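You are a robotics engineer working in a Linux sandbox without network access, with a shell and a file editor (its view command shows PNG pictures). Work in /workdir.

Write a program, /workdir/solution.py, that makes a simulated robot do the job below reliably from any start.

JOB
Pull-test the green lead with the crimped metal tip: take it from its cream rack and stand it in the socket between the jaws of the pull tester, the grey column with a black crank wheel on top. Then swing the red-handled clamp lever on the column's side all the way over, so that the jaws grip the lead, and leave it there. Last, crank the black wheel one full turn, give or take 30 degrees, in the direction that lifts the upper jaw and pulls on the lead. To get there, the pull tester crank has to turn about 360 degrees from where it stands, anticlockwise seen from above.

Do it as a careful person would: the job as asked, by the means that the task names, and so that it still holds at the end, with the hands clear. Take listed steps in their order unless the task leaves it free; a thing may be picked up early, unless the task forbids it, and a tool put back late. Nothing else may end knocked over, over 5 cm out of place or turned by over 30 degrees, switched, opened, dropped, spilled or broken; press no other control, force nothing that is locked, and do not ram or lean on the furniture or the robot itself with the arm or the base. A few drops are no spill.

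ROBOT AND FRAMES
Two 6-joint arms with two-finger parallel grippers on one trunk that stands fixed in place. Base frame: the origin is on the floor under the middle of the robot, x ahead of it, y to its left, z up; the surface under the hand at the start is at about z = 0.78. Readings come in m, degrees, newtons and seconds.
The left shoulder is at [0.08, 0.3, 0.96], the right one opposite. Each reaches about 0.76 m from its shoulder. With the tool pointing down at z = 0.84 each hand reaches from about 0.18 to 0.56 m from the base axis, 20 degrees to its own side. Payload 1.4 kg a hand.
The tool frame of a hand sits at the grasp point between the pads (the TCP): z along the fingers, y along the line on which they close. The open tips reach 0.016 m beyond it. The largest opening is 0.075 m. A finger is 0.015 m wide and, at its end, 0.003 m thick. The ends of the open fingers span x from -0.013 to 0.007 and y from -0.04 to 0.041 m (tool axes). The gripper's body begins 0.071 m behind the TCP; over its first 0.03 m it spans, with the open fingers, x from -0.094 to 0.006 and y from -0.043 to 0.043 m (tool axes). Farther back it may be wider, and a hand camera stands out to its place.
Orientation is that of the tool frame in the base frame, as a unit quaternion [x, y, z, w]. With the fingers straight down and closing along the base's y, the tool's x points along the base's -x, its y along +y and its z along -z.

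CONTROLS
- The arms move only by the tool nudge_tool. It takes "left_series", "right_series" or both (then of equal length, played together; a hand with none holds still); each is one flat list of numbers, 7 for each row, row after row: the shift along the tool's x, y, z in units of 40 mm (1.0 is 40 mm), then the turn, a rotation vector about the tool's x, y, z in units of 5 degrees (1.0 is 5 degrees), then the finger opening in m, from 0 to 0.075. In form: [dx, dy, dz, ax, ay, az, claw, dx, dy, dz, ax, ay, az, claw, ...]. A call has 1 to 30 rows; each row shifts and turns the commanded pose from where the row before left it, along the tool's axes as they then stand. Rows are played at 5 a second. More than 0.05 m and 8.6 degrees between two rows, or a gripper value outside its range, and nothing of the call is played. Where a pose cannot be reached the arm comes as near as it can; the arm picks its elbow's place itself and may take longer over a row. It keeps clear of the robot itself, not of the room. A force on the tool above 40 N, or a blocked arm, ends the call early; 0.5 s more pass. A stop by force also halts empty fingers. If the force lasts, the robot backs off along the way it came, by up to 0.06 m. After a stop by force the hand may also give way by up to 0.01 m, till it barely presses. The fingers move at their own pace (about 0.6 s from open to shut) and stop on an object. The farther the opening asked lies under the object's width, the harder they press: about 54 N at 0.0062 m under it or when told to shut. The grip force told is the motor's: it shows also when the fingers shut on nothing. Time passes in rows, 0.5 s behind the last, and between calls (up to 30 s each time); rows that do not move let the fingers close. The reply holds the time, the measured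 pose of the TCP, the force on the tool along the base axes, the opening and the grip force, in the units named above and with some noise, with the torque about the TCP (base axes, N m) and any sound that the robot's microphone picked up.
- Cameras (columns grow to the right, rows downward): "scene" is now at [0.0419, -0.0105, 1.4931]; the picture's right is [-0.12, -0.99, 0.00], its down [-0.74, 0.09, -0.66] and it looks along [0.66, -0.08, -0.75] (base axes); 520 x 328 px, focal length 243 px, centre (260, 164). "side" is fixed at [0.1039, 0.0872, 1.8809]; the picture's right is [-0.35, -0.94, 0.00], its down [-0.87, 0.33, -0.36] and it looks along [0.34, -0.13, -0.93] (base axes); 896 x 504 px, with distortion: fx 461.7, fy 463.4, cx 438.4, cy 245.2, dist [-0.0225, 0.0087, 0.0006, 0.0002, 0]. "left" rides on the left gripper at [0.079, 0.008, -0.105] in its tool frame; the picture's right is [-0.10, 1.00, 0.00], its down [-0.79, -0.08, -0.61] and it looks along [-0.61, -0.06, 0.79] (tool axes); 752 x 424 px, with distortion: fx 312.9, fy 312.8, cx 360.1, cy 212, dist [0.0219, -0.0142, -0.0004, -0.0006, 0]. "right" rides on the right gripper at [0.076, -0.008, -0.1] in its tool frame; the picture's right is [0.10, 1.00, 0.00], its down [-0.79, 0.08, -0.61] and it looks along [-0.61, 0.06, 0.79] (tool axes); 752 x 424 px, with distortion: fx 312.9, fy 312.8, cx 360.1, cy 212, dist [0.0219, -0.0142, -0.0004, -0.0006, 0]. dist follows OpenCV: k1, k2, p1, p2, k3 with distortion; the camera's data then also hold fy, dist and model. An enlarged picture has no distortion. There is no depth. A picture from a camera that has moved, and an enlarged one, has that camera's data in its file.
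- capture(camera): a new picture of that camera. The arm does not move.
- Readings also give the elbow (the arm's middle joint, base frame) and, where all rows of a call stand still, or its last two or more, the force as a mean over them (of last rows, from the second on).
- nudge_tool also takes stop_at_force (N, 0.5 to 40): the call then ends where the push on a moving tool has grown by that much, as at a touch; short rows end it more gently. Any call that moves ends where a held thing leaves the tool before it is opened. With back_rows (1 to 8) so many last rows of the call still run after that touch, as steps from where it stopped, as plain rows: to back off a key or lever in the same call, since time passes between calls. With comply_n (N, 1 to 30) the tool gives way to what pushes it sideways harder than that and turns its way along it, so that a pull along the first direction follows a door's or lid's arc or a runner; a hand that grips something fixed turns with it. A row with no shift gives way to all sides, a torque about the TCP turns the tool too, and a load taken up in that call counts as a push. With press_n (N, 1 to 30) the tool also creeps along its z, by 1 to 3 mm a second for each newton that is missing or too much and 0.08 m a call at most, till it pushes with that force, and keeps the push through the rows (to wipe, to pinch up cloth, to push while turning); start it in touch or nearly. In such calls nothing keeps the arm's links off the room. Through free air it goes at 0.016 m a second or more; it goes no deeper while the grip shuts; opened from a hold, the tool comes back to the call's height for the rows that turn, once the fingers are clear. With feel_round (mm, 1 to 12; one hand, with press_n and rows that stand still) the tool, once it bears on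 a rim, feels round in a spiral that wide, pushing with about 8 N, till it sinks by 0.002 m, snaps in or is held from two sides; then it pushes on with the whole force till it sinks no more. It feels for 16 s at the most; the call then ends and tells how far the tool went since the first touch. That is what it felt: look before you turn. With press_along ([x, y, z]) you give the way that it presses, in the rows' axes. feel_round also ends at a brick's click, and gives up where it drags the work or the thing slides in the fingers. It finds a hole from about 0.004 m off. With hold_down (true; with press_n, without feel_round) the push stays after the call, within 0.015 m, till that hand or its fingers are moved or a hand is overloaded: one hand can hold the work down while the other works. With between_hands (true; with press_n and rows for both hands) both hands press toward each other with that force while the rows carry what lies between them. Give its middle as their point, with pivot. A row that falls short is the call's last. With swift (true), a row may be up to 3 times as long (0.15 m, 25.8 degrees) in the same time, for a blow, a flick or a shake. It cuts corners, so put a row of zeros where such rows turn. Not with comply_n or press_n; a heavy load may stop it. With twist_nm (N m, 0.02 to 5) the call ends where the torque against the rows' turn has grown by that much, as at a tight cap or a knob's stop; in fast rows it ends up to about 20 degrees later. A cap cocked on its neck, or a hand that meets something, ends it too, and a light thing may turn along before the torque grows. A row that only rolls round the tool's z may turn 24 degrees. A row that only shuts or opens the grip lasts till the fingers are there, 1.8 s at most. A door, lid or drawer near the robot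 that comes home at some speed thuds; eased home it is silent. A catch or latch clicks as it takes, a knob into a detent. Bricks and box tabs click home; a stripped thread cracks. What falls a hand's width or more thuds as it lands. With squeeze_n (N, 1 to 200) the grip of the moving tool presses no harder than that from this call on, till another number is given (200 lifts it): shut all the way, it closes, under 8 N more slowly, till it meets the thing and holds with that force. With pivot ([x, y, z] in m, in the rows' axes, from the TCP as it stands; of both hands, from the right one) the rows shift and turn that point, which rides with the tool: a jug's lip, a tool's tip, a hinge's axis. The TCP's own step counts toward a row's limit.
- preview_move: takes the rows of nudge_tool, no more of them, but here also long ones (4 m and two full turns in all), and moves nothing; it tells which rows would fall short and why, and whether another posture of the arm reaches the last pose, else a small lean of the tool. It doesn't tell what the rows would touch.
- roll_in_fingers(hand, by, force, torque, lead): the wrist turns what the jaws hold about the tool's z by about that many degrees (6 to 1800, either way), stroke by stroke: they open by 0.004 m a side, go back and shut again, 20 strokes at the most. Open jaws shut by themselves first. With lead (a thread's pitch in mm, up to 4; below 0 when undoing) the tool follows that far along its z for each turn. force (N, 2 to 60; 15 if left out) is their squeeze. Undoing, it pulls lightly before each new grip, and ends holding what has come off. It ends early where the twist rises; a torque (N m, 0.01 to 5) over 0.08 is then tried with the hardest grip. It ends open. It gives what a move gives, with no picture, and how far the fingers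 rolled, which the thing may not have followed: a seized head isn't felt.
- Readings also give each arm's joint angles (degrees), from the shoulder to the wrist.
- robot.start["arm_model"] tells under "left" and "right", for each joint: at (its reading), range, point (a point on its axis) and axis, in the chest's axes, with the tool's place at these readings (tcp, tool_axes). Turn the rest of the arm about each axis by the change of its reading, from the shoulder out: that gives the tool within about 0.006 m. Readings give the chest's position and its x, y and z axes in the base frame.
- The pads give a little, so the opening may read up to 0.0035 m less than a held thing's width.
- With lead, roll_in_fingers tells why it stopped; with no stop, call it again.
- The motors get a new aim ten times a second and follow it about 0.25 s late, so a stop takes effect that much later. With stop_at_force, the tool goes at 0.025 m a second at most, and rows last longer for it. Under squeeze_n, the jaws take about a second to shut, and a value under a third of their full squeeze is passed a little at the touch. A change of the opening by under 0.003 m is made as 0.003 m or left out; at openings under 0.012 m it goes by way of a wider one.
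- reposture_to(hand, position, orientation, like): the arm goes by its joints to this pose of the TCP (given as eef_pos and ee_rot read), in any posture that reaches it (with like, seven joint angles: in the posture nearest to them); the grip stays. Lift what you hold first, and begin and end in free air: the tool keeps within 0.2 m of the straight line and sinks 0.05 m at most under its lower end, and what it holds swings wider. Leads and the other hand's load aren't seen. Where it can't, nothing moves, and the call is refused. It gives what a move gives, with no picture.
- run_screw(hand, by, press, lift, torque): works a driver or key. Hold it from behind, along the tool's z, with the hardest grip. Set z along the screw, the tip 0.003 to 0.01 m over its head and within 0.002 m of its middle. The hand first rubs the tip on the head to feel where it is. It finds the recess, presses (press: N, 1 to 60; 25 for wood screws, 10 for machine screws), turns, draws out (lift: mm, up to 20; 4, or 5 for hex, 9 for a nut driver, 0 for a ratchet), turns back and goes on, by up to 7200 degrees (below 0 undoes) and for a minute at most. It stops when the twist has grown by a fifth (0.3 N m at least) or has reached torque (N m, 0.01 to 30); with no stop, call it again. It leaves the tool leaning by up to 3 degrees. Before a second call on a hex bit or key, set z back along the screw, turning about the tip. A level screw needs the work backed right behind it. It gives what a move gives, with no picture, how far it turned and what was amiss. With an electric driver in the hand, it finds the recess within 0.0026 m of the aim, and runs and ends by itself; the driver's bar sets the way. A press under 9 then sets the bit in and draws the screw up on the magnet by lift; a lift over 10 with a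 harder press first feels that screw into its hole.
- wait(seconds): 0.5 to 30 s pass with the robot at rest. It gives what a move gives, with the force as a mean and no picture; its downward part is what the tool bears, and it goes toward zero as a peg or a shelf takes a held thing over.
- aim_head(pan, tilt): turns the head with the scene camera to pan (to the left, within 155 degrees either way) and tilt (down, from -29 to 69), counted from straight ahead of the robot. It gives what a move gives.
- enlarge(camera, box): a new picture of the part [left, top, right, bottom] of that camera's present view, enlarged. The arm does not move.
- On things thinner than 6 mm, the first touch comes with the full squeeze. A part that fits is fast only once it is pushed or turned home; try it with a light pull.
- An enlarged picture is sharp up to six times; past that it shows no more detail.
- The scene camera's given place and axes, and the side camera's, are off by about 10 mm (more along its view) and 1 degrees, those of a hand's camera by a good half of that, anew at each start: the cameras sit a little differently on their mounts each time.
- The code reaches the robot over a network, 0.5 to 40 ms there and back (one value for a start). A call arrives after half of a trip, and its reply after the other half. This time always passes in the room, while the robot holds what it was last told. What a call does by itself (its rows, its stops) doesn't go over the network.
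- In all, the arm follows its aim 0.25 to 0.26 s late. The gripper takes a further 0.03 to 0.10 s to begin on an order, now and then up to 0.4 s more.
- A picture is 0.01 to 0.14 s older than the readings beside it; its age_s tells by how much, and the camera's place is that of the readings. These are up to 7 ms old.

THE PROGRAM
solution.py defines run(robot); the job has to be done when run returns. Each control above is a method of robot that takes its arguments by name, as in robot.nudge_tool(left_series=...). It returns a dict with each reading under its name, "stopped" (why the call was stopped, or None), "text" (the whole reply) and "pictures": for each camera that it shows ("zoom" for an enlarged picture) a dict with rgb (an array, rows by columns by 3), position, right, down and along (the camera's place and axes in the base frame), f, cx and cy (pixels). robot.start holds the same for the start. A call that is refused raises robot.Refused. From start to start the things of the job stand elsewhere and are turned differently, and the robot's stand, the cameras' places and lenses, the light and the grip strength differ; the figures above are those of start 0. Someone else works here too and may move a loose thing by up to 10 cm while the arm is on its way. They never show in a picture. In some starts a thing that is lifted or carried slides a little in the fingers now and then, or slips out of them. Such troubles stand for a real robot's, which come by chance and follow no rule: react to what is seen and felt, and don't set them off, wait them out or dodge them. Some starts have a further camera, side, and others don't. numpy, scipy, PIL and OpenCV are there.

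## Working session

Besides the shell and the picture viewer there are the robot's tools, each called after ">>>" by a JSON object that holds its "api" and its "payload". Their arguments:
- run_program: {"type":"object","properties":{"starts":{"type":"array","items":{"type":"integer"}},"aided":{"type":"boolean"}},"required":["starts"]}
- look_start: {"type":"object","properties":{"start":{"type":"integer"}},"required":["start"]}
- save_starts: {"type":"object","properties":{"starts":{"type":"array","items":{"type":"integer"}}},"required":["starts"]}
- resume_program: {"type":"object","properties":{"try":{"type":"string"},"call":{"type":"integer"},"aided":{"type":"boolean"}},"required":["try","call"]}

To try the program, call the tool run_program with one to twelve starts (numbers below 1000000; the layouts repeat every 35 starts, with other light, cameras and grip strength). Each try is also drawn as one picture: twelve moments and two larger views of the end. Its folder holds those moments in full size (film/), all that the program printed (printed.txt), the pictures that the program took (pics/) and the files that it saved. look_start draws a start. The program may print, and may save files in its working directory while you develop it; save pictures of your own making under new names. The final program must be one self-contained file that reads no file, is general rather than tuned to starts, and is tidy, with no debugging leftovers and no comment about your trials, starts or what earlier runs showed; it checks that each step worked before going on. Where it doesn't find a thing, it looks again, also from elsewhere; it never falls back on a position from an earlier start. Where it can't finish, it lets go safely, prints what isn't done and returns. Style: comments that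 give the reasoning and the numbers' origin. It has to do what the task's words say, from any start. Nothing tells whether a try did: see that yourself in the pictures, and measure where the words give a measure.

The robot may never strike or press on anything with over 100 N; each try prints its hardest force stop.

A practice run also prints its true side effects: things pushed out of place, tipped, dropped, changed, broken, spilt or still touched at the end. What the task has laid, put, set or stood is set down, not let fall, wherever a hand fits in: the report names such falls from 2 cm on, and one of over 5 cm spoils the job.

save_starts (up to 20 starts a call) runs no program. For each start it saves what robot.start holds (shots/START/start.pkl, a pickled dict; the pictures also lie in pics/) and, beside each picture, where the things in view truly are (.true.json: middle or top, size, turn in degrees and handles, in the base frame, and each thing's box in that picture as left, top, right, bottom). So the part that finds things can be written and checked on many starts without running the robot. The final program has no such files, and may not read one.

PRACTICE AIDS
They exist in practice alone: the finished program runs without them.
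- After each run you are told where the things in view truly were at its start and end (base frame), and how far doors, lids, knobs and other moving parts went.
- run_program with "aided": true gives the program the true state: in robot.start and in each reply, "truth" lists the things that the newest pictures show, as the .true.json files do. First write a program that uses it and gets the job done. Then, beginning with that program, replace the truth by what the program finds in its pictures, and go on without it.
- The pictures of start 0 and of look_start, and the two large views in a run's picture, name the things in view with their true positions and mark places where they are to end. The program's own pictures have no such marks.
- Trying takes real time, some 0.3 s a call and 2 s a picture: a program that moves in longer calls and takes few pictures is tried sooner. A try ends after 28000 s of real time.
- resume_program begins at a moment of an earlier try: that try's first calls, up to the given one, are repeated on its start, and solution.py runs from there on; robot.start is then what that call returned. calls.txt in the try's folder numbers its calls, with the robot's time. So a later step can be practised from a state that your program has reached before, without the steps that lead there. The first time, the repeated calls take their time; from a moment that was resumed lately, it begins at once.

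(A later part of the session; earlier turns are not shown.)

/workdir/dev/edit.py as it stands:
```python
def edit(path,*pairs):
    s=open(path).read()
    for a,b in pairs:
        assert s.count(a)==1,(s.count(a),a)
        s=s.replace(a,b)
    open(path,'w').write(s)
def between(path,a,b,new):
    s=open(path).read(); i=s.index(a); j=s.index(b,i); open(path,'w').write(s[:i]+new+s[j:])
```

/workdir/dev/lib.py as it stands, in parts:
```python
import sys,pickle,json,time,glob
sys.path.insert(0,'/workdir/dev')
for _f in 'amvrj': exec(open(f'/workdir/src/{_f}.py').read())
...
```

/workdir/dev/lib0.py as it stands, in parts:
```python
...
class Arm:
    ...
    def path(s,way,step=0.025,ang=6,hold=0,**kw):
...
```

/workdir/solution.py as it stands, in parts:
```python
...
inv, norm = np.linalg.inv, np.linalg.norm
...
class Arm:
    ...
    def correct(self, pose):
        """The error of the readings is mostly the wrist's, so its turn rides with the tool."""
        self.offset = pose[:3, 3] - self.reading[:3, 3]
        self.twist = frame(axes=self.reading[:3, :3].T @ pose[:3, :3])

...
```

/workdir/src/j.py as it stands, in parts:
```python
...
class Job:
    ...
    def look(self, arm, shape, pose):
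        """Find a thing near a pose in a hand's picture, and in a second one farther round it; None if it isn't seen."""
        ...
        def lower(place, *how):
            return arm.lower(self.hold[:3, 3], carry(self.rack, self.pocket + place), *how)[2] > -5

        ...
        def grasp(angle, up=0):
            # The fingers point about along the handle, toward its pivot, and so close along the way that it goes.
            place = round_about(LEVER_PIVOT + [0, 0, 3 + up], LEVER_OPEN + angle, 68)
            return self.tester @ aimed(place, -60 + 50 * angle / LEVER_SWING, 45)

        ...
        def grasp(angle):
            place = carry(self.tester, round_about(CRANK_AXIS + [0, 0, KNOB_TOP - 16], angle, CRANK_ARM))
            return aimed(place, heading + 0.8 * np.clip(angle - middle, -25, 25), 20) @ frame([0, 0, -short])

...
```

```bash
cd /workdir; ls; wc -l src/*.py; cat final.py; cat build.sh
```

```text
build.sh
dev
final.py
kin.py
old
pics
runs
shots
solution.py
src
start0
summ.py
summ.sh
  283 src/a.py
  205 src/b.py
  434 src/j.py
   69 src/m.py
  164 src/r.py
  105 src/v.py
 1260 total
import re
s=''.join(open(f'/workdir/src/{n}.py').read() for n in 'amvrj')
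s=s.replace('''
    def note(self, *a):
        pass
''','')
s=''.join(l for l in s.splitlines(True) if not re.match(r'\s*(self|arm)\.note\(',l))
s=re.sub(r'\n{4,}','\n\n\n',s).rstrip()+'\n'
assert 'note' not in s
open('/workdir/solution.py','w').write(s)
for i,l in enumerate(s.splitlines(),1):
    if len(l)>120: print('long',i,len(l),l[:60])
print(len(s.splitlines()),'lines')
#!/bin/bash
cd /workdir; cat src/a.py src/m.py src/v.py src/r.py src/j.py "$@" > solution.py; python3 -c "import ast;ast.parse(open('/workdir/solution.py').read())" && cd /tmp && python3 -c "exec(open('/workdir/solution.py').read())"
```

```bash
cd /workdir; cat src/j.py
```

```text
# ---------------------------------------------------------------- the job

class Job:
    """The left hand does the work; the right one lends its camera for a second view of the lead."""
    # Least share of a shape's edge samples that must lie on the picture's edges: about two thirds of what a true
    # fit gives, as edges between like shades don't show, and above what chance gives.
    LEAST = {RACK: 0.27, OPEN_TESTER: 0.19, CLAMPED_TESTER: 0.19, FAR_RACK: 0.34, FAR_TESTER: 0.25}
    HEAD_AIMS = ((0, 57), (20, 62), (-20, 62), (0, 45))     # the first shows the bench from its edge to its back

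    def __init__(self, robot):
        self.robot = robot
        self.left, self.right = (Arm(robot.start, side, self.call) for side in ('left', 'right'))
        self.tester = self.rack = None          # their poses in the base frame, as seen
        self.pocket = self.crank_start = None   # where the green lead and the crank stood
        self.pitch = self.heading = None        # the left hand's slant with the lead
        self.jaws = OPEN_TESTER
        self.hold = None                        # a held lead's foot and axis (z), in the left tool's frame

    def call(self, control, **arguments):
        reply = getattr(self.robot, control)(**arguments)
        self.left.read(reply)
        self.right.read(reply)
        return reply

    def move(self, arm, *goals, step=30):
        if not arm.go(*goals, step=step):
            raise Stuck(f'the {arm.side} hand does not get to where it is sent')

    def park(self):
        """Both hands to their ready places: up and back first, since all that stands tall is ahead of them."""
        for arm in (self.right, self.left):
            if norm(gap(arm.pose, arm.ready)[:3]) > 30:
                back = arm.pose.copy()
                back[0, 3] -= np.clip(back[0, 3] - arm.ready[0, 3], 0, 90)
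                back[2, 3] = max(back[2, 3], arm.ready[2, 3])
                arm.go(back, arm.ready)

    def note(self, *a):
        pass

    # ---- looking

    def picture(self, camera):
        return View(self.robot.capture(camera=camera)['pictures'][camera])

    def zoom(self, camera, fit, point, times):
        """A Fit carried over to an enlarged picture round a point."""
        half = fit.view.size / 2 / times
        middle = np.clip(fit.pixel(point), half + 0.01, fit.view.size - half - 0.01)
        reply = self.robot.enlarge(camera=camera, box=np.r_[middle - half, middle + half].tolist())
        view = View(reply['pictures']['zoom'])
        return Fit(view, fit.shape, fit.camera @ inv(fit.view.pose) @ view.pose)

    def calibrate(self, arm):
        """A hand's camera sits a little off its told place; the open fingers in its picture tell where."""
        view = View(self.robot.start['pictures'][arm.side])
        fit = find(view, Fingers(arm.claw), arm.told_mount, 0.1, (-1.5, 0, 1.5), (0.93, 0.96, 1, 1.04, 1.08))
        self.note('calib', fit.score, gap(arm.told_mount, fit.camera) * [1, 1, 1, 57, 57, 57])
        if fit.score > 0.3:
            arm.mount = fit.camera

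    def survey(self, rough, fine, height, period, yaws, allowed=lambda pose: True):
        """Poses of a thing, as the head camera finds them and an enlarged picture bears them out."""
        for pan, tilt in self.HEAD_AIMS:
            self.call('aim_head', pan=pan, tilt=tilt)
            view = self.picture('scene')
            for pose in candidates(view, rough, height, period, yaws, allowed):
                close = self.zoom('scene', Fit(view, fine, inv(pose) @ view.pose), fine.centre, 2.5)
                fit = find(close.view, fine, close.camera, 0.03)
                self.note('survey', pose[:3, 3], fit.score)
                if fit.score > self.LEAST[fine]:
                    yield on_bench(fit, fit.view.pose, height, period), fit

    def survey_tester(self, about=0):
        """The tester's pose and its crank's and lever's angles, as the head camera sees them."""
        for pose, fit in self.survey(FAR_TESTER, FAR_TESTER, BENCH + FLOOR, 360, range(-40, 41, 8)):
            knob = knob_place(fit, about, 180)
            self.note('head: crank', knob, 'lever', lever_angle(fit))
            if knob is not None:
                return pose, knob[0], lever_angle(fit)
        raise Stuck('the head camera does not find the pull tester and its crank')

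    def glance(self, arm, shape, pose):
        """A hand's picture, with its camera where the last look and the moves since have put it."""
        view = self.picture(arm.side)
        arm.reading = view.pose @ inv(arm.told_mount)       # the arm may have crept since its last reply
        return Fit(view, shape, inv(pose) @ arm.pose @ arm.mount)

    def look(self, arm, shape, pose):
        """Find a thing near a pose in a hand's picture, and in a second one farther round it; None if it isn't seen."""
        for search in ((0.17, (-4, 0, 4), (0.93, 1, 1.07)), (0.35, (-9, -3, 3, 9), (0.8, 0.9, 1, 1.1, 1.2))):
            guess = self.glance(arm, shape, pose)
            fit = find(guess.view, shape, guess.camera, *search)
            self.note('look', arm.side, fit.score, gap(arm.pose, pose @ fit.camera @ inv(arm.mount)) * [1, 1, 1, 57, 57, 57])
            if fit.score > self.LEAST[shape]:
                return fit
        return None

    def look_at_tester(self, arm):
        """Correct a hand's pose by the tester. That is bolted down, so a failed look is tried from farther back."""
        for _ in range(3):
            fit = self.look(arm, self.jaws, self.tester)
            if fit:
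                arm.correct(self.tester @ fit.camera @ inv(arm.mount))
                return fit
            arm.shift(self.tester[:3, :3] @ [-8, 0, 12], step=8)
        raise Stuck(f'the {arm.side} camera does not find the tester')

    def look_at_rack(self):
        """The rack is loose, so it is put where it is seen; its level corrects the left hand's height and slant."""
        arm = self.left
        fit = self.look(arm, RACK, self.rack)
        if fit:
            self.rack = on_bench(fit, arm.pose @ arm.mount, BENCH, 360)
            arm.correct(self.rack @ fit.camera @ inv(arm.mount))
        return fit

    def find_tester(self):
        arm = self.left
        self.calibrate(arm)
        self.calibrate(self.right)
        self.tester, self.crank_start, _ = self.survey_tester()
        # The errors of head camera and arm can add up to 45 mm, so the hand first looks from where nothing is so near.
        arm.claw = 24
        self.move(arm, arm.ready, self.tester @ aimed([-110, 20, 230], -10, 55))
        self.look_at_tester(arm)
        # One slant serves rack and socket: the steepest that is in reach, since the hand's camera hangs under the
        # fingers and has to clear the rack's other leads. Beyond 48 the gripper's body nears the crank wheel.
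        for self.pitch, self.heading in ((48, 0), (46, 0), (44, -5), (42, -10), (40, -15), (38, -25), (35, -30)):
            goal = self.tester @ aimed([0, 0, 185], self.heading, self.pitch)
            if np.degrees(norm(gap(goal, arm.in_reach(goal))[3:])) < 0.5:
                break
        self.note('pitch', self.pitch, self.heading)

    # ---- taking the lead

    def holding(self):
        """Shut on the blade the pads give, but stay more than half a millimetre apart; on nothing they meet."""
        return self.hold is not None and self.left.width > 0.3

    def green_top(self, fit):
        """The pocket of the green crimped lead and the top of its blade, in the rack's frame; None if not there."""
        for pocket in POCKETS:
            foot, neck, share = trace(fit, RACK_BLOCK, pocket, pocket + [0, 0, SLEEVE], 9)
            point = collar(fit, foot, neck, 12) if share > 0.5 else None
            self.note('green', pocket[1], share, point) if share > 0.2 else 0
            if point is not None:
                # The collar's height is known, so its line of sight tells how the lead leans in depth, too.
                ray = point - fit.eye
                neck = fit.eye + ray * (pocket[2] + SLEEVE - fit.eye[2]) / ray[2]
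                if np.abs(neck - pocket)[:2].max() < 9:     # a pocket lets it lean by 7; a bare lead's sleeve is longer
                    return pocket, pocket + unit(neck - pocket) * LENGTH
        return None

    def pinch_in_rack(self):
        """Pinch the green lead's blade; False if the rack isn't here or doesn't hold that lead."""
        arm = self.left

        def over(point, pitch=self.pitch):
            return aimed(carry(self.rack, point), np.clip(bearing(self.rack[:3, 0]), -30, 30), pitch) @ frame(-TIP)

        def off():
            return carry(inv(self.rack) @ arm.pose, TIP) - top

        arm.claw = 24               # 11 mm of room a side, and short of the neighbours 40 mm away
        goals = [over([-30, 0, 170], 70)]       # steep, to have the whole rack in view
        for _ in range(6):
            fit = arm.go(*goals, step=20) and self.look_at_rack()
            found = fit and self.green_top(fit)
            if not found:
                return False
            self.pocket, top = found
            if (np.abs(off()) < [9, 9, 25]).all():
                # The flats of the blade keep the lead from rocking; a short hold lets it go deep in the socket.
                arm.lower(TIP, carry(self.rack, top - [0, 0, 9]))
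                if self.look_at_rack() and (np.abs(off() + [0, 0, 9]) < [4, 5, 3]).all():
                    self.note('tip', off())
                    arm.grip(0)
                    self.look_at_rack()
                    upright = turn('z', bearing(arm.pose[:3, 2]))
                    self.hold = inv(arm.pose) @ frame(carry(self.rack, self.pocket), upright)
                    return True
                arm.shift([0, 0, 30])
            goals = [over(top + [0, 0, 30]), over(top + [0, 0, 16])]
        return False

    def take(self):
        def allowed(pose):          # clear of the tester's plate, and not before the neighbouring machines
            x, y, _ = carry(inv(self.tester), pose[:3, 3])
            return x < -70 and abs(y) < 350

        for _ in range(2):
            self.park()
            for self.rack, _ in self.survey(RACK_BLOCK, FAR_RACK, BENCH, 180, range(-90, 90, 9), allowed):
                if self.pinch_in_rack():
                    return
                self.park()
        raise Stuck('the green crimped lead is not found')

    def put_back(self):
        """Return a lead that is still held to its pocket."""
        arm = self.left

        def at(place):
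            return self.rack @ frame(self.pocket + place) @ inv(self.hold)

        def lower(place, *how):
            return arm.lower(self.hold[:3, 3], carry(self.rack, self.pocket + place), *how)[2] > -5

        self.right.go(self.right.ready)     # it has been looking on from over the rack
        arm.shift([0, 0, max(at([0, 0, 80])[2, 3] - arm.pose[2, 3], 0)], step=8)
        arm.shift(self.tester[:3, 0] * -35, step=8)
        arm.go(at([35, 0, 80]), at([0, 0, 80]), step=15)
        self.look_at_rack()
        # The pocket is 40 deep and leaves 1.7 mm of play a side, so aims 2.5 apart leave no gap.
        for x, y in ((-1.5, 0), (-4, 0), (1, 0), (-2.5, -2.5), (-2.5, 2.5), (-6.5, 0)):
            arm.go(at([x, y, 66]), step=8)
            lower([x, y, 50])
            self.look_at_rack()
            if lower([x, y, 30], 2.5, 7):
                lower([0, 0, 4])
                break
        arm.grip(24)
        arm.shift([0, 0, 50])

    # ---- standing it in the socket

    def held_line(self):
        return carry(inv(self.tester) @ self.left.pose @ self.hold, [[0, 0, 0], [0, 0, SLEEVE]])

    def measure_hold(self, reach):
        """Where the lead sits in the fingers: its line from both hands' cameras, its height from the collar."""
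        fits = [self.look_at_tester(self.left)]
        foot, neck = self.held_line()
        fits.append(self.zoom('right', self.look_at_tester(self.right), (foot + neck) / 2, 2))
        normals, levels = [], []
        for fit in fits:
            a, b, share = trace(fit, self.jaws, foot, neck, reach)
            self.note('  trace', a, b, share)
            if share < 0.5:
                raise Stuck('the lead is not seen under the fingers')
            normals.append(unit(np.cross(a - fit.eye, b - fit.eye)))
            levels.append(normals[-1] @ fit.eye)
        foot, neck = (np.linalg.solve(normals + [[0, 0, 1]], levels + [point[2]]) for point in (foot, neck))
        up, point = unit(neck - foot), collar(fits[0], foot, neck, 12)
        foot = (neck if point is None else point) - SLEEVE * up
        self.note('stereo', foot, foot + SLEEVE * up, 'moved', foot - self.held_line()[0], foot + SLEEVE * up - self.held_line()[1], point is not None)
        side = unit(np.cross((inv(self.tester) @ self.left.pose @ self.hold)[:3, 1], up))
        self.hold = inv(self.left.pose) @ self.tester @ frame(foot, np.c_[side, np.cross(up, side), up])
        return foot

    def with_foot_at(self, place, lean=0):
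        return self.tester @ frame(place, turn('x', -lean) @ turn('z', self.heading)) @ inv(self.hold)

    def lower_foot(self, place, *how):
        return self.left.lower(self.hold[:3, 3], carry(self.tester, place), *how)

    def standing(self):
        """Whether the green lead stands between the jaws; it is looked at from two sides before the answer is no."""
        for left in (0, 45):
            self.move(self.left, self.tester @ aimed([-45, left, 177], self.heading, self.pitch))
            fit = self.look_at_tester(self.left)
            foot, neck, share = trace(fit, self.jaws, np.zeros(3), np.array([0, 0, SLEEVE]), 10)
            point = collar(fit, foot, neck, 25)
            self.note('stands', foot, neck, share, point)
            # The collar's height tells that the foot is on the socket's floor; shut jaws hide it.
            if share > 0.4 and (self.jaws is CLAMPED_TESTER or point is not None and abs(point[2] - SLEEVE) < 8):
                return True
        return False

    def stand(self):
        arm = self.left
        # Out of its pocket, which is 40 deep, and out of the row before any move along it.
        if not (arm.shift([0, 0, 70], step=10) and arm.shift(self.rack[:3, 0] * 35 + [0, 0, 10]) and self.holding()):
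            raise Stuck('the lead has not come along with the fingers')
        # The lead goes into the middle of the open jaws from the front, its foot 23 over the socket's rim.
        self.move(arm, self.with_foot_at([-70, 4.5, 70]))
        self.look_at_tester(arm)
        self.move(arm, self.with_foot_at([-45, 4.5, 68]))
        # The right camera looks across the left one's line of sight, from over the tester's box.
        self.move(self.right, self.right.ready, self.tester @ aimed([-120, -150, 210], 60, 50))
        self.measure_hold(25)
        # At each step down the wrist sets off before the elbow and swings the foot forward, so the aim is short of
        # the hole's middle. If the foot lands on the rim, it is lifted and the aim varied.
        for x, y in 2 * [(-1.5, 0), (-2.5, 0), (-1.5, -1), (-1, 0.5)]:
            # Leaning 1.5 degrees to the left keeps the lead's top off the fixed jaws, which flank the hole.
            self.move(arm, self.with_foot_at([x, 2, 72], 1.5), step=8)
            self.look_at_tester(arm)
            self.lower_foot([x, y, RIM + 10])
            self.measure_hold(8)
            self.lower_foot([x, y, RIM - 9], 2.5, 7)
            foot = self.measure_hold(8)
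            if foot[2] < RIM - 4 and np.abs(foot[:2]).max() < 4.5:
                break
            self.note('MISSED')
        else:
            raise Stuck('the lead does not go into the socket')
        # Down till the fingers are just over the upper jaws; the socket guides the last centimetre.
        self.lower_foot([-1, 0, max(JAW_TOP + 2 - carry(inv(self.hold), TIP)[2], 2)])
        self.note('release at', self.held_line())
        arm.grip(16)
        self.hold = None
        arm.shift(self.tester[:3, :3] @ [-30, 0, 40], step=15)

    def load(self):
        """After a slip or a miss the hands start afresh: the lead may then be in the socket, or in the rack."""
        self.find_tester()
        for _ in range(3):
            self.take()
            try:
                self.stand()
            except Stuck as trouble:
                print(f'Starting afresh, as {trouble}.')
                self.withdraw()
            if self.standing():
                self.move(self.right, self.right.ready)
                return
        raise Stuck('the lead does not come to stand between the jaws')

    # ---- the lever

    def throw_lever(self):
        arm, angle = self.left, 0

        def grasp(angle, up=0):
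            # The fingers point about along the handle, toward its pivot, and so close along the way that it goes.
            place = round_about(LEVER_PIVOT + [0, 0, 3 + up], LEVER_OPEN + angle, 68)
            return self.tester @ aimed(place, -60 + 50 * angle / LEVER_SWING, 45)

        for force in (24, 30, 30):      # a lever may need 25 N; only a second try goes beyond that
            arm.claw = 40
            self.move(arm, grasp(angle, 70), grasp(angle, 30))
            self.look_at_tester(arm)
            arm.lower(np.zeros(3), grasp(angle)[:3, 3], 8)
            self.look_at_tester(arm)
            arm.grip(0)
            reached = arm.drive(grasp, angle, LEVER_SWING + 10, 7, force)       # past its stop, to be sure to get there
            arm.grip(36)
            arm.shift([0, 0, 60], step=15)
            self.jaws = CLAMPED_TESTER if reached > LEVER_SWING / 2 else OPEN_TESTER
            fit = self.look_at_tester(arm)
            seen = lever_angle(fit)
            self.note('lever', reached, seen)
            angle = reached if seen is None else seen
            if angle > LEVER_SWING - 5:
                break
        else:
            raise Stuck('the lever does not go all the way over')
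        if not self.standing():
            raise Stuck('the lead is not seen in the shut jaws')

    # ---- the crank

    def stroke(self, arm, heading, angle, end, first):
        """Take the knob from angle to end, let go, and give the angle at which it is then seen."""
        middle = (angle + end) / 2
        # The knob is fixed in the wheel, so the hand swings with it. On the far side the fingertips hold it,
        # which spares 8 mm of reach.
        short = 8 * np.cos(np.radians(middle + bearing(self.tester[:3, 0]) - heading))

        def grasp(angle):
            place = carry(self.tester, round_about(CRANK_AXIS + [0, 0, KNOB_TOP - 16], angle, CRANK_ARM))
            return aimed(place, heading + 0.8 * np.clip(angle - middle, -25, 25), 20) @ frame([0, 0, -short])

        goal = arm.in_reach(grasp(angle))
        way = [goal @ frame([0, 0, -35]), goal] if first else [goal]
        self.move(arm, *way, step=10)
        arm.settle(goal, 5)
        self.note('stroke', angle, end, gap(arm.pose, grasp(angle)) * [1, 1, 1, 57, 57, 57])
        arm.grip(0, squeeze_n=25)       # half the full grip, so that the knob can turn a little between the pads
        angle = arm.drive(grasp, angle, end, 12)
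        arm.grip(50)
        knob = knob_place(self.glance(arm, self.jaws, self.tester), angle, 35, 8)
        arm.note('knob', angle, knob)
        if knob is None:            # the wheel can hide it from a low hand; the hand's own angle has to do then
            return angle
        arm.offset -= self.tester[:3, :3] @ round_about(0, knob[0], knob[1] - CRANK_ARM)    # it is on its circle
        return knob[0]

    def crank(self):
        """Strokes of some 45 degrees, as far as the wrist can swing; the head camera has the last word."""
        angle, end = self.crank_start, self.crank_start + 360
        hub = carry(self.tester, CRANK_AXIS + [0, 0, KNOB_TOP])
        arm = min(self.left, self.right, key=lambda arm: norm(hub - arm.points[0]))
        heading = bearing(hub - arm.points[0])      # straight from the shoulder, as the knob is near the reach's end
        if arm is self.right:
            self.park()
        for _ in range(5):
            arm.claw = 50
            self.move(arm, aimed(round_about(hub - [0, 0, 40], heading, -140), heading, 32),
                      aimed(round_about(hub - [0, 0, 10], heading, -105), heading, 28))
            self.look_at_tester(arm)
            for count in range(12):
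                before, rest = angle, end - angle
                # A stroke falls some 4 degrees short of its aim, as the fingers and the arm give.
                aim = angle + 4 * np.sign(rest) + rest / np.ceil(abs(rest) / 46)
                angle = self.stroke(arm, heading, angle, aim, first=count == 0)
                if (end - angle) * np.sign(rest) < 8 or abs(angle - before) < 10:
                    break
            arm.shift(arm.pose[:3, 2] * -40, step=15)
            self.park()
            _, angle, lever = self.survey_tester(angle)
            if lever is not None and lever < LEVER_SWING - 8:
                raise Stuck('the lever has not stayed over')
            if abs(end - angle) < 15:       # half of what the job allows
                return
        raise Stuck(f'the crank has turned by {angle - self.crank_start:.0f} degrees')

    def withdraw(self):
        """After a failure: leave nothing in the hands, and get them clear."""
        if self.holding():
            self.put_back()
        self.hold = None
        self.left.grip(max(self.left.claw, 24))
        self.park()


def run(robot):
    job = Job(robot)
    steps = [(job.load, 'the lead is not in the socket'), (job.throw_lever, 'the lever is not over'),
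             (job.crank, 'the crank has not made its one turn')]
    try:
        while steps:
            steps[0][0]()
            steps.pop(0)
        print('Done: the lead is clamped in the tester, and the crank has made one turn.')
    except (Stuck, robot.Refused) as trouble:
        print(f'Not done ({trouble}):', '; '.join(missing for _, missing in steps))
        try:
            job.withdraw()
        except robot.Refused as refusal:
            print('The hands could not be withdrawn:', refusal)
```

```bash
cd /workdir; cat > /tmp/e.py <<'EOF'
import sys
sys.path.insert(0,'/workdir/dev')
from edit import *
edit('/workdir/src/j.py',
('''    def look_at_tester(self, arm):
        """Correct a hand's pose by the tester. That is bolted down, so a failed look is tried from farther back."""
        for _ in range(3):
            fit = self.look(arm, self.jaws, self.tester)
            if fit:
                arm.correct(self.tester @ fit.camera @ inv(arm.mount))
                return fit
''','''    def relocate(self, arm):
        """Correct a hand's pose by the tester, if that is seen."""
        fit = self.look(arm, self.jaws, self.tester)
        if fit:
            arm.correct(self.tester @ fit.camera @ inv(arm.mount))
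        return fit

    def look_at_tester(self, arm):
        """The tester is bolted down, so a look that fails is tried again from farther back."""
        for _ in range(3):
            fit = self.relocate(arm)
            if fit:
                return fit
'''),
('''            arm.lower(np.zeros(3), grasp(angle)[:3, 3], 8)
            self.look_at_tester(arm)
''','''            arm.lower(np.zeros(3), grasp(angle)[:3, 3], 8)
            self.relocate(arm)          # little of the tester shows from so near; the look before can do instead
'''))
EOF
python3 /tmp/e.py; python3 final.py; sed -n 1,330p solution.py
```

```text
1037 lines
"""Pull-test the green crimped lead: stand it in the tester's socket, throw the clamp lever, crank one turn.

The socket leaves the lead 2 mm of play a side, while the arm's readings are off by many millimetres and some
degrees. So the hand's camera finds the rack and the tester by their edges before each fine move, and the move
is made relative to what it saw. Lengths are in mm, angles in degrees unless said otherwise, poses are 4 x 4.
"""
import itertools

import cv2
import numpy as np
from scipy.optimize import least_squares
from scipy.spatial import ConvexHull
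from scipy.spatial.transform import Rotation as Rot

inv, norm = np.linalg.inv, np.linalg.norm


class Stuck(Exception):
    """The job cannot go on; the text says why."""


# ---------------------------------------------------------------- poses

def unit(v):
    return v / norm(v, axis=-1, keepdims=True)


def turn(axis, degrees):
    return Rot.from_euler(axis, degrees, degrees=True).as_matrix()


def frame(place=(0, 0, 0), axes=np.eye(3)):
    pose = np.eye(4)
    pose[:3, :3], pose[:3, 3] = axes, place
    return pose


def aimed(place, heading, pitch):
    """A tool pose whose fingers point along heading (to the left of x) and pitch (down), and close level."""
    return frame(place, turn('z', heading) @ turn('y', pitch - 90) @ np.diag([-1, 1, -1]))


def carry(pose, points):
    return np.asarray(points, float) @ pose[:3, :3].T + pose[:3, 3]


def gap(a, b):
    """Shift and turn (a rotation vector, radians) from pose a to pose b."""
    return np.r_[b[:3, 3] - a[:3, 3], Rot.from_matrix(b[:3, :3] @ a[:3, :3].T).as_rotvec()]


def moved(pose, step):
    return frame(pose[:3, 3] + step[:3], Rot.from_rotvec(step[3:]).as_matrix() @ pose[:3, :3])


def bearing(way):
    return np.degrees(np.arctan2(way[1], way[0]))


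def nearest(angle, to, period=360):
    """The angle, give or take whole periods, that lies nearest to another."""
    return to + (angle - to + period / 2) % period - period / 2


# ---------------------------------------------------------------- finding a known shape in a picture

def block(x0, x1, y0, y1, z0, z1, bevel):
    """Corners of a box with bevelled edges."""
    mid = np.array([x0 + x1, y0 + y1, z0 + z1]) / 2
    half = np.array([x1 - x0, y1 - y0, z1 - z0]) / 2
    return np.array([mid + np.array(s) * (half - bevel * (np.arange(3) != k))
                     for s in itertools.product((-1, 1), repeat=3) for k in range(3)])


def post(x, y, z0, z1, radius, sides=24):
    """Corners of an upright cylinder."""
    return np.array([[x + radius * np.cos(t), y + radius * np.sin(t), z]
                     for t in np.arange(sides) * 2 * np.pi / sides for z in (z0, z1)])


class Shape:
    """Convex parts, each as its corners and the spacing of samples along its edges (0: it only hides others)."""

    def __init__(self, parts, centre):
        self.centre = np.array(centre, float)
        self.planes, rows = [], []
        for k, (corners, spacing) in enumerate(parts):
            hull = ConvexHull(corners)
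            self.planes.append(np.unique(hull.equations.round(5), axis=0))
            for i, (facet, neighbours) in enumerate(zip(hull.simplices, hull.neighbors)):
                for m, j in enumerate(neighbours):
                    n1, n2 = hull.equations[i, :3], hull.equations[j, :3]
                    if j < i or n1 @ n2 > 0.9999 or not spacing:
                        continue
                    a, b = corners[np.delete(facet, m)]
                    n = int(norm(b - a) / spacing + 0.4)
                    rows += [np.r_[a + (b - a) * (s + 0.5) / n, unit(b - a), n1, n2, k] for s in range(n)]
        rows = np.array(rows)
        self.at, self.way, self.n1, self.n2 = (rows[:, i:i + 3] for i in (0, 3, 6, 9))
        self.part = rows[:, 12]
        self.crease = (self.n1 * self.n2).sum(1) < 0.85     # faces that meet at over 30 degrees differ in shade

    def hidden(self, points, eye, own=None):
        """Which points lie behind a part (other than their own), seen from eye."""
        sight = eye - points
        out = np.zeros(len(points), bool)
        for k, planes in enumerate(self.planes):
            rate = sight @ planes[:, :3].T
            rate[np.abs(rate) < 1e-9] = 1e-9
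            t = -(points @ planes[:, :3].T + planes[:, 3] + 0.05) / rate
            enter = np.where(rate < 0, t, 0).max(1).clip(0)
            leave = np.where(rate > 0, t, 1).min(1)
            out |= (enter < leave) & (True if own is None else own != k)
        return out

    def edges(self, eye):
        """The edge samples that show from eye, their directions, and which of them are on a part's outline."""
        sight = eye - self.at
        f1, f2 = (sight * self.n1).sum(1) > 0, (sight * self.n2).sum(1) > 0
        i = np.flatnonzero((f1 != f2) | (f1 & f2 & self.crease))
        i = i[~self.hidden(self.at[i], eye, self.part[i])]
        return self.at[i], self.way[i], (f1 != f2)[i]


class View:
    """An undistorted picture and its camera's pose as the robot tells it (axes: right, down, along)."""

    def __init__(self, picture):
        self.f, self.c = picture['f'], np.array([picture['cx'], picture['cy']])
        self.rgb = np.ascontiguousarray(picture['rgb'])
        self.size = np.array(self.rgb.shape[1::-1])
        if 'dist' in picture:
            lens, ideal = (np.array([[self.f, 0, self.c[0]], [0, fy, self.c[1]], [0, 0, 1]])
                           for fy in (picture['fy'], self.f))
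            maps = cv2.initUndistortRectifyMap(lens, np.array(picture['dist']), None, ideal,
                                               self.rgb.shape[1::-1], cv2.CV_32FC1)
            self.rgb = cv2.remap(self.rgb, *maps, cv2.INTER_CUBIC, borderMode=cv2.BORDER_REPLICATE)
        axes = Rot.from_matrix([picture['right'], picture['down'], picture['along']]).as_matrix().T
        self.pose = frame(np.array(picture['position']) * 1000, axes)
        self.fields = {}

    def pixel(self, local):
        return self.c + self.f * local[..., :2] / local[..., 2:].clip(1)

    def ray(self, uv):
        return unit(np.r_[(uv - self.c) / self.f, 1])

    def holds(self, uv, margin):
        return ((uv > margin) & (uv < self.size - 1 - margin)).all(-1)

    def field(self, blur):
        """Edge strength, and cosine and sine of twice the edge's direction, whatever the light's strength."""
        if blur not in self.fields:
            image = np.sqrt(self.rgb / max(np.percentile(self.rgb, 95), 1)).astype(np.float32)
            image = cv2.GaussianBlur(image, (0, 0), blur)
            gx, gy = (cv2.Scharr(image, cv2.CV_32F, *d) * blur / 32 for d in ((1, 0), (0, 1)))
            xx, yy, xy = (gx * gx).sum(2), (gy * gy).sum(2), (gx * gy).sum(2)
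            size = np.sqrt(xx + yy) + 1e-6
            self.fields[blur] = np.dstack([size, (xx - yy) / size ** 2, 2 * xy / size ** 2]).astype(np.float32)
        return self.fields[blur]


def sample(image, uv):
    uv = np.asarray(uv, np.float32)
    return cv2.remap(np.asarray(image, np.float32), uv[..., 0], uv[..., 1], cv2.INTER_LINEAR)


class Fit:
    """A camera's pose in the frame of a shape, found by laying the shape's edges on those of the picture."""

    def __init__(self, view, shape, camera):
        self.view, self.shape, self.camera, self.score = view, shape, camera, 0

    @property
    def eye(self):
        return self.camera[:3, 3]

    def local(self, points):
        return carry(inv(self.camera), points)

    def pixel(self, points):
        return self.view.pixel(self.local(points))

    def outline(self):
        """The edge samples in view: in the camera's frame, as pixels, their normals in the picture, weights."""
        points, ways, rim = self.shape.edges(self.eye)
        X, W = self.local(points), ways @ self.camera[:3, :3]
        X[:, 2] = X[:, 2].clip(1)
        uv = self.view.pixel(X)
        along = W[:, :2] - X[:, :2] / X[:, 2:] * W[:, 2:]
        keep = self.view.holds(uv, 2) & (norm(along, axis=1) > 0.2)
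        return X[keep], uv[keep], unit(along[keep])[:, ::-1] * [1, -1], np.where(rim[keep], 1, 0.5)

    def move(self, step):
        """Turn (radians) and shift the shape in the camera's axes."""
        self.camera = self.camera @ inv(frame(step[3:], Rot.from_rotvec(step[:3]).as_matrix()))

    def profiles(self, reach, blur):
        """For each sample: how a step moves it across its edge, and the picture's edges along that line."""
        X, uv, n, weight = self.outline()
        if len(X) < 50:
            raise LookupError('the shape is out of view')
        g = np.c_[n, -(n * X[:, :2]).sum(1) / X[:, 2]] * self.view.f / X[:, 2:]
        d = np.arange(-reach, reach + 0.1, 0.5)
        m = sample(self.view.field(blur), uv[:, None] + d[:, None] * n[:, None])
        agree = m[..., 1] * (n[:, :1] ** 2 - n[:, 1:] ** 2) + m[..., 2] * 2 * n[:, :1] * n[:, 1:]
        return np.c_[np.cross(X, g), g], weight, d, m[..., 0], agree

    def search(self, spread):
        """Cross-entropy search for the step, some spread pixels long, that puts most samples on like edges."""
        J, weight, d, size, agree = self.profiles(3 * spread, round(max(0.9, spread / 3.5), 1))
        table = size / (size + 0.03) * agree * np.abs(agree) * weight[:, None]      # faint edges count nearly in full
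        table[:, [0, -1]] = 0
        cov = inv(J.T @ J / len(J) / spread ** 2 * 2 + np.diag([0.1 ** -2] * 3 + [15. ** -2] * 3))
        rng, mean, rows = np.random.default_rng(0), np.zeros(6), np.arange(len(J))
        for _ in range(10):
            steps = mean + rng.standard_normal((200, 6)) @ np.linalg.cholesky(cov).T
            cells = np.rint((steps @ J.T - d[0]) * 2).astype(int).clip(0, len(d) - 1)
            best = steps[np.argsort(-table[rows, cells].sum(1))[:25]]
            cov = 0.3 * cov + 0.7 * (best - mean).T @ (best - mean) / len(best)
            mean = best.mean(0)
        self.move(mean)

    def polish(self, reach):
        """Least squares to the edges within reach pixels; score is the share of the samples that lie on one."""
        J, weight, d, size, agree = self.profiles(4, 0.9)
        mid, before, after = size[:, 1:-1], size[:, :-2], size[:, 2:]
        peak = (mid > before) & (mid >= after) & (agree[:, 1:-1] > 0.7) & (mid > 0.008)     # 0.008: above the grain
        where = d[1:-1] + 0.25 * (after - before) / np.maximum(2 * mid - before - after, 1e-9)
        worth = peak * mid / (mid + 0.02) * (1 - (where / reach) ** 2).clip(0) ** 2
        pick = np.arange(len(J)), worth.argmax(1)
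        w, miss = worth[pick] * weight, np.where(worth[pick] > 0, where[pick], 0)
        self.move(np.linalg.solve((J.T * w) @ J + np.diag([0.01 ** -2] * 3 + [2. ** -2] * 3), (J.T * w) @ miss))
        self.score = w.sum() / weight.sum()

    def refine(self):
        try:
            for spread in (7, 3.5, 1.75):
                self.search(spread)
            for reach in (2.5, 2, 1.5, 1.5, 1.2, 1.2):
                self.polish(reach)
        except LookupError:
            self.score = 0
        return self


def matches(view, shape, cameras, shift):
    """Slide the shape's outline, as each camera pose would see it, by up to shift pixels; best matches first."""
    edges = view.field(1.2)
    edges = cv2.GaussianBlur(edges[..., 1:] * (edges[..., :1] / (edges[..., :1] + 0.03)), (0, 0), 1.5)[::2, ::2]
    pad = int(shift / 2)
    padded = np.pad(edges, ((pad, pad), (pad, pad), (0, 0)))
    found = []
    for camera in cameras:
        fit = Fit(view, shape, camera)
        _, uv, n, weight = fit.outline()
        if len(uv) < 50:
            continue
        cell = np.rint(uv / 2).astype(int)
        (left, top), (right, bottom) = cell.min(0), cell.max(0) + 1
        stamp = np.zeros((bottom - top, right - left, 2), np.float32)
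        np.add.at(stamp, (cell[:, 1] - top, cell[:, 0] - left),
                  np.c_[n[:, 0] ** 2 - n[:, 1] ** 2, 2 * n[:, 0] * n[:, 1]] * weight[:, None] / weight.sum())
        match = cv2.matchTemplate(padded[top:bottom + 2 * pad, left:right + 2 * pad], stamp, cv2.TM_CCORR)
        for _ in range(2):
            _, score, _, (x, y) = cv2.minMaxLoc(match)
            match[max(y - 4, 0):y + 5, max(x - 4, 0):x + 5] = -1
            sight = view.ray(fit.pixel(shape.centre) + 2 * np.array([x - pad, y - pad]))
            swing = Rot.from_rotvec(np.cross(sight, unit(fit.local(shape.centre)))).as_matrix()
            found.append(Fit(view, shape, camera @ frame(axes=swing)))
            found[-1].score = score
    return sorted(found, key=lambda fit: -fit.score)


def find(view, shape, camera, slack=0.17, rolls=(-4, 0, 4), scales=(0.93, 1, 1.07)):
    """The best Fit near a guess that may be off by slack (radians), by the rolls and by the scales."""
    back = camera[:3, 3] - shape.centre
    cameras = [frame(shape.centre + back / scale,
                     Rot.from_rotvec(unit(back) * np.radians(roll)).as_matrix() @ camera[:3, :3])
               for roll in rolls for scale in scales]
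    fits = [fit.refine() for fit in matches(view, shape, cameras, slack * view.f)[:4]]
    return max(fits, key=lambda fit: fit.score, default=Fit(view, shape, camera))


# ---------------------------------------------------------------- the things, as measured in calibrated pictures

BENCH = 780                         # the bench top's height, from the robot's description

# A lead, upward from its foot: a green sleeve, then the crimp's brass barrel, then its flat blade.
SLEEVE, BARREL, LENGTH, RADIUS = 98.5, 106, 118, 2.3

# The rack, from the middle of its underside, y along its row of pockets, whose floors lie 8 up.
POCKETS = [np.array([0, y, 8.]) for y in (-80, -40, 0, 40, 80)]
RACK_BODY = ([(block(*x, -100, 100, 8, 48, 1.5), 5) for x in ((-30, -4), (4, 30))] +
             [(block(-4, 4, max(y - 16, -100), min(y + 16, 100), 8, 48, 0.1), 3) for y in range(-100, 101, 40)] +
             [(block(-30, 30, -100, 100, 0, 8, 1.5), 5)])
RACK_LEADS = [part for _, y, z in POCKETS for part in (
    (post(0, y, 48, z + SLEEVE, RADIUS, 16), 2), (post(0, y, z + SLEEVE, z + BARREL, 2.8, 16), 1),
    (block(-3, 3, y - 1, y + 1, z + BARREL, z + LENGTH, 0.2), 1.5))]
RACK = Shape(RACK_BODY + RACK_LEADS, (0, 0, 48))
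RACK_BLOCK = Shape([(block(-30, 30, -100, 100, 0, 48, 1.5), 4)], (0, 0, 48))
FAR_RACK = Shape([(block(-30, 30, -100, 100, 0, 48, 1.5), 3)] +
                 [(post(0, y, 48, z + LENGTH, RADIUS, 16), 8) for _, y, z in POCKETS], (0, 0, 48))

# The tester, from the floor of its socket, 20 over the bench: x from the jaws to the column, z up.
FLOOR, RIM, JAW_TOP = 20, 45, 120
LEVER_PIVOT, LEVER_OPEN, LEVER_SWING = np.array([40, 50, 110.]), 104.5, 70
CRANK_AXIS, CRANK_ARM, KNOB_FOOT, KNOB_TOP = np.array([95, 0, 0.]), 45, 234, 291
HANDLE = 9                          # the radius of the lever's handle and of the crank's knob
TESTER_BULK = [(block(60, 130, -35, 35, -12, 220, 5), 4),           # column
               (post(95, 0, 222, KNOB_FOOT, 53), 8),                # wheel
               (block(-30, 170, -260, -100, -12, 153, 5), 5),       # box with the display
               (block(-60, 210, -300, 100, -20, -12, 2), 5)]        # base plate


def tester_shape(left):
    """The tester without its red parts, with the faces of its moving jaws at y = left."""
    jaws = [(block(-12, back, *y, z, z + 26, 1.5), 2)
            for z in (46, 94) for back, y in ((14, (left, left + 16)), (60, (-25, -4.5)))]
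    socket = [(block(*box, 1), 2) for box in (
        (-10.5, 10.5, -10.5, -4.5, 0, RIM), (-10.5, 10.5, 4.5, 10.5, 0, RIM), (-10.5, -4.5, -4.5, 4.5, 0, RIM),
        (4.5, 10.5, -4.5, 4.5, 0, RIM), (-10.5, 10.5, -10.5, 10.5, -12, 0))]
    return Shape(TESTER_BULK + jaws + socket + [
        (block(16, 60, -4.5, 30, 94, 120, 1.5), 3), (block(15, 60, -4.5, 45, 46, 56, 1.5), 3),      # jaw carriers
        (block(34, 60, -12, 12, 155, 167, 1.5), 2), (post(47, 0, 167, 212, 2.5), 3),                # nut, spindle
        (post(47, 0, 120, 155, 6.5), 0),                                                            # spring
        (block(45, 60, 30, 60, 90, 101, 1.5), 3), (post(40, 50, 102, 118, 10), 3)], (30, 0, 100))   # lever's hub


OPEN_TESTER, CLAMPED_TESTER = tester_shape(14), tester_shape(-0.3)
```

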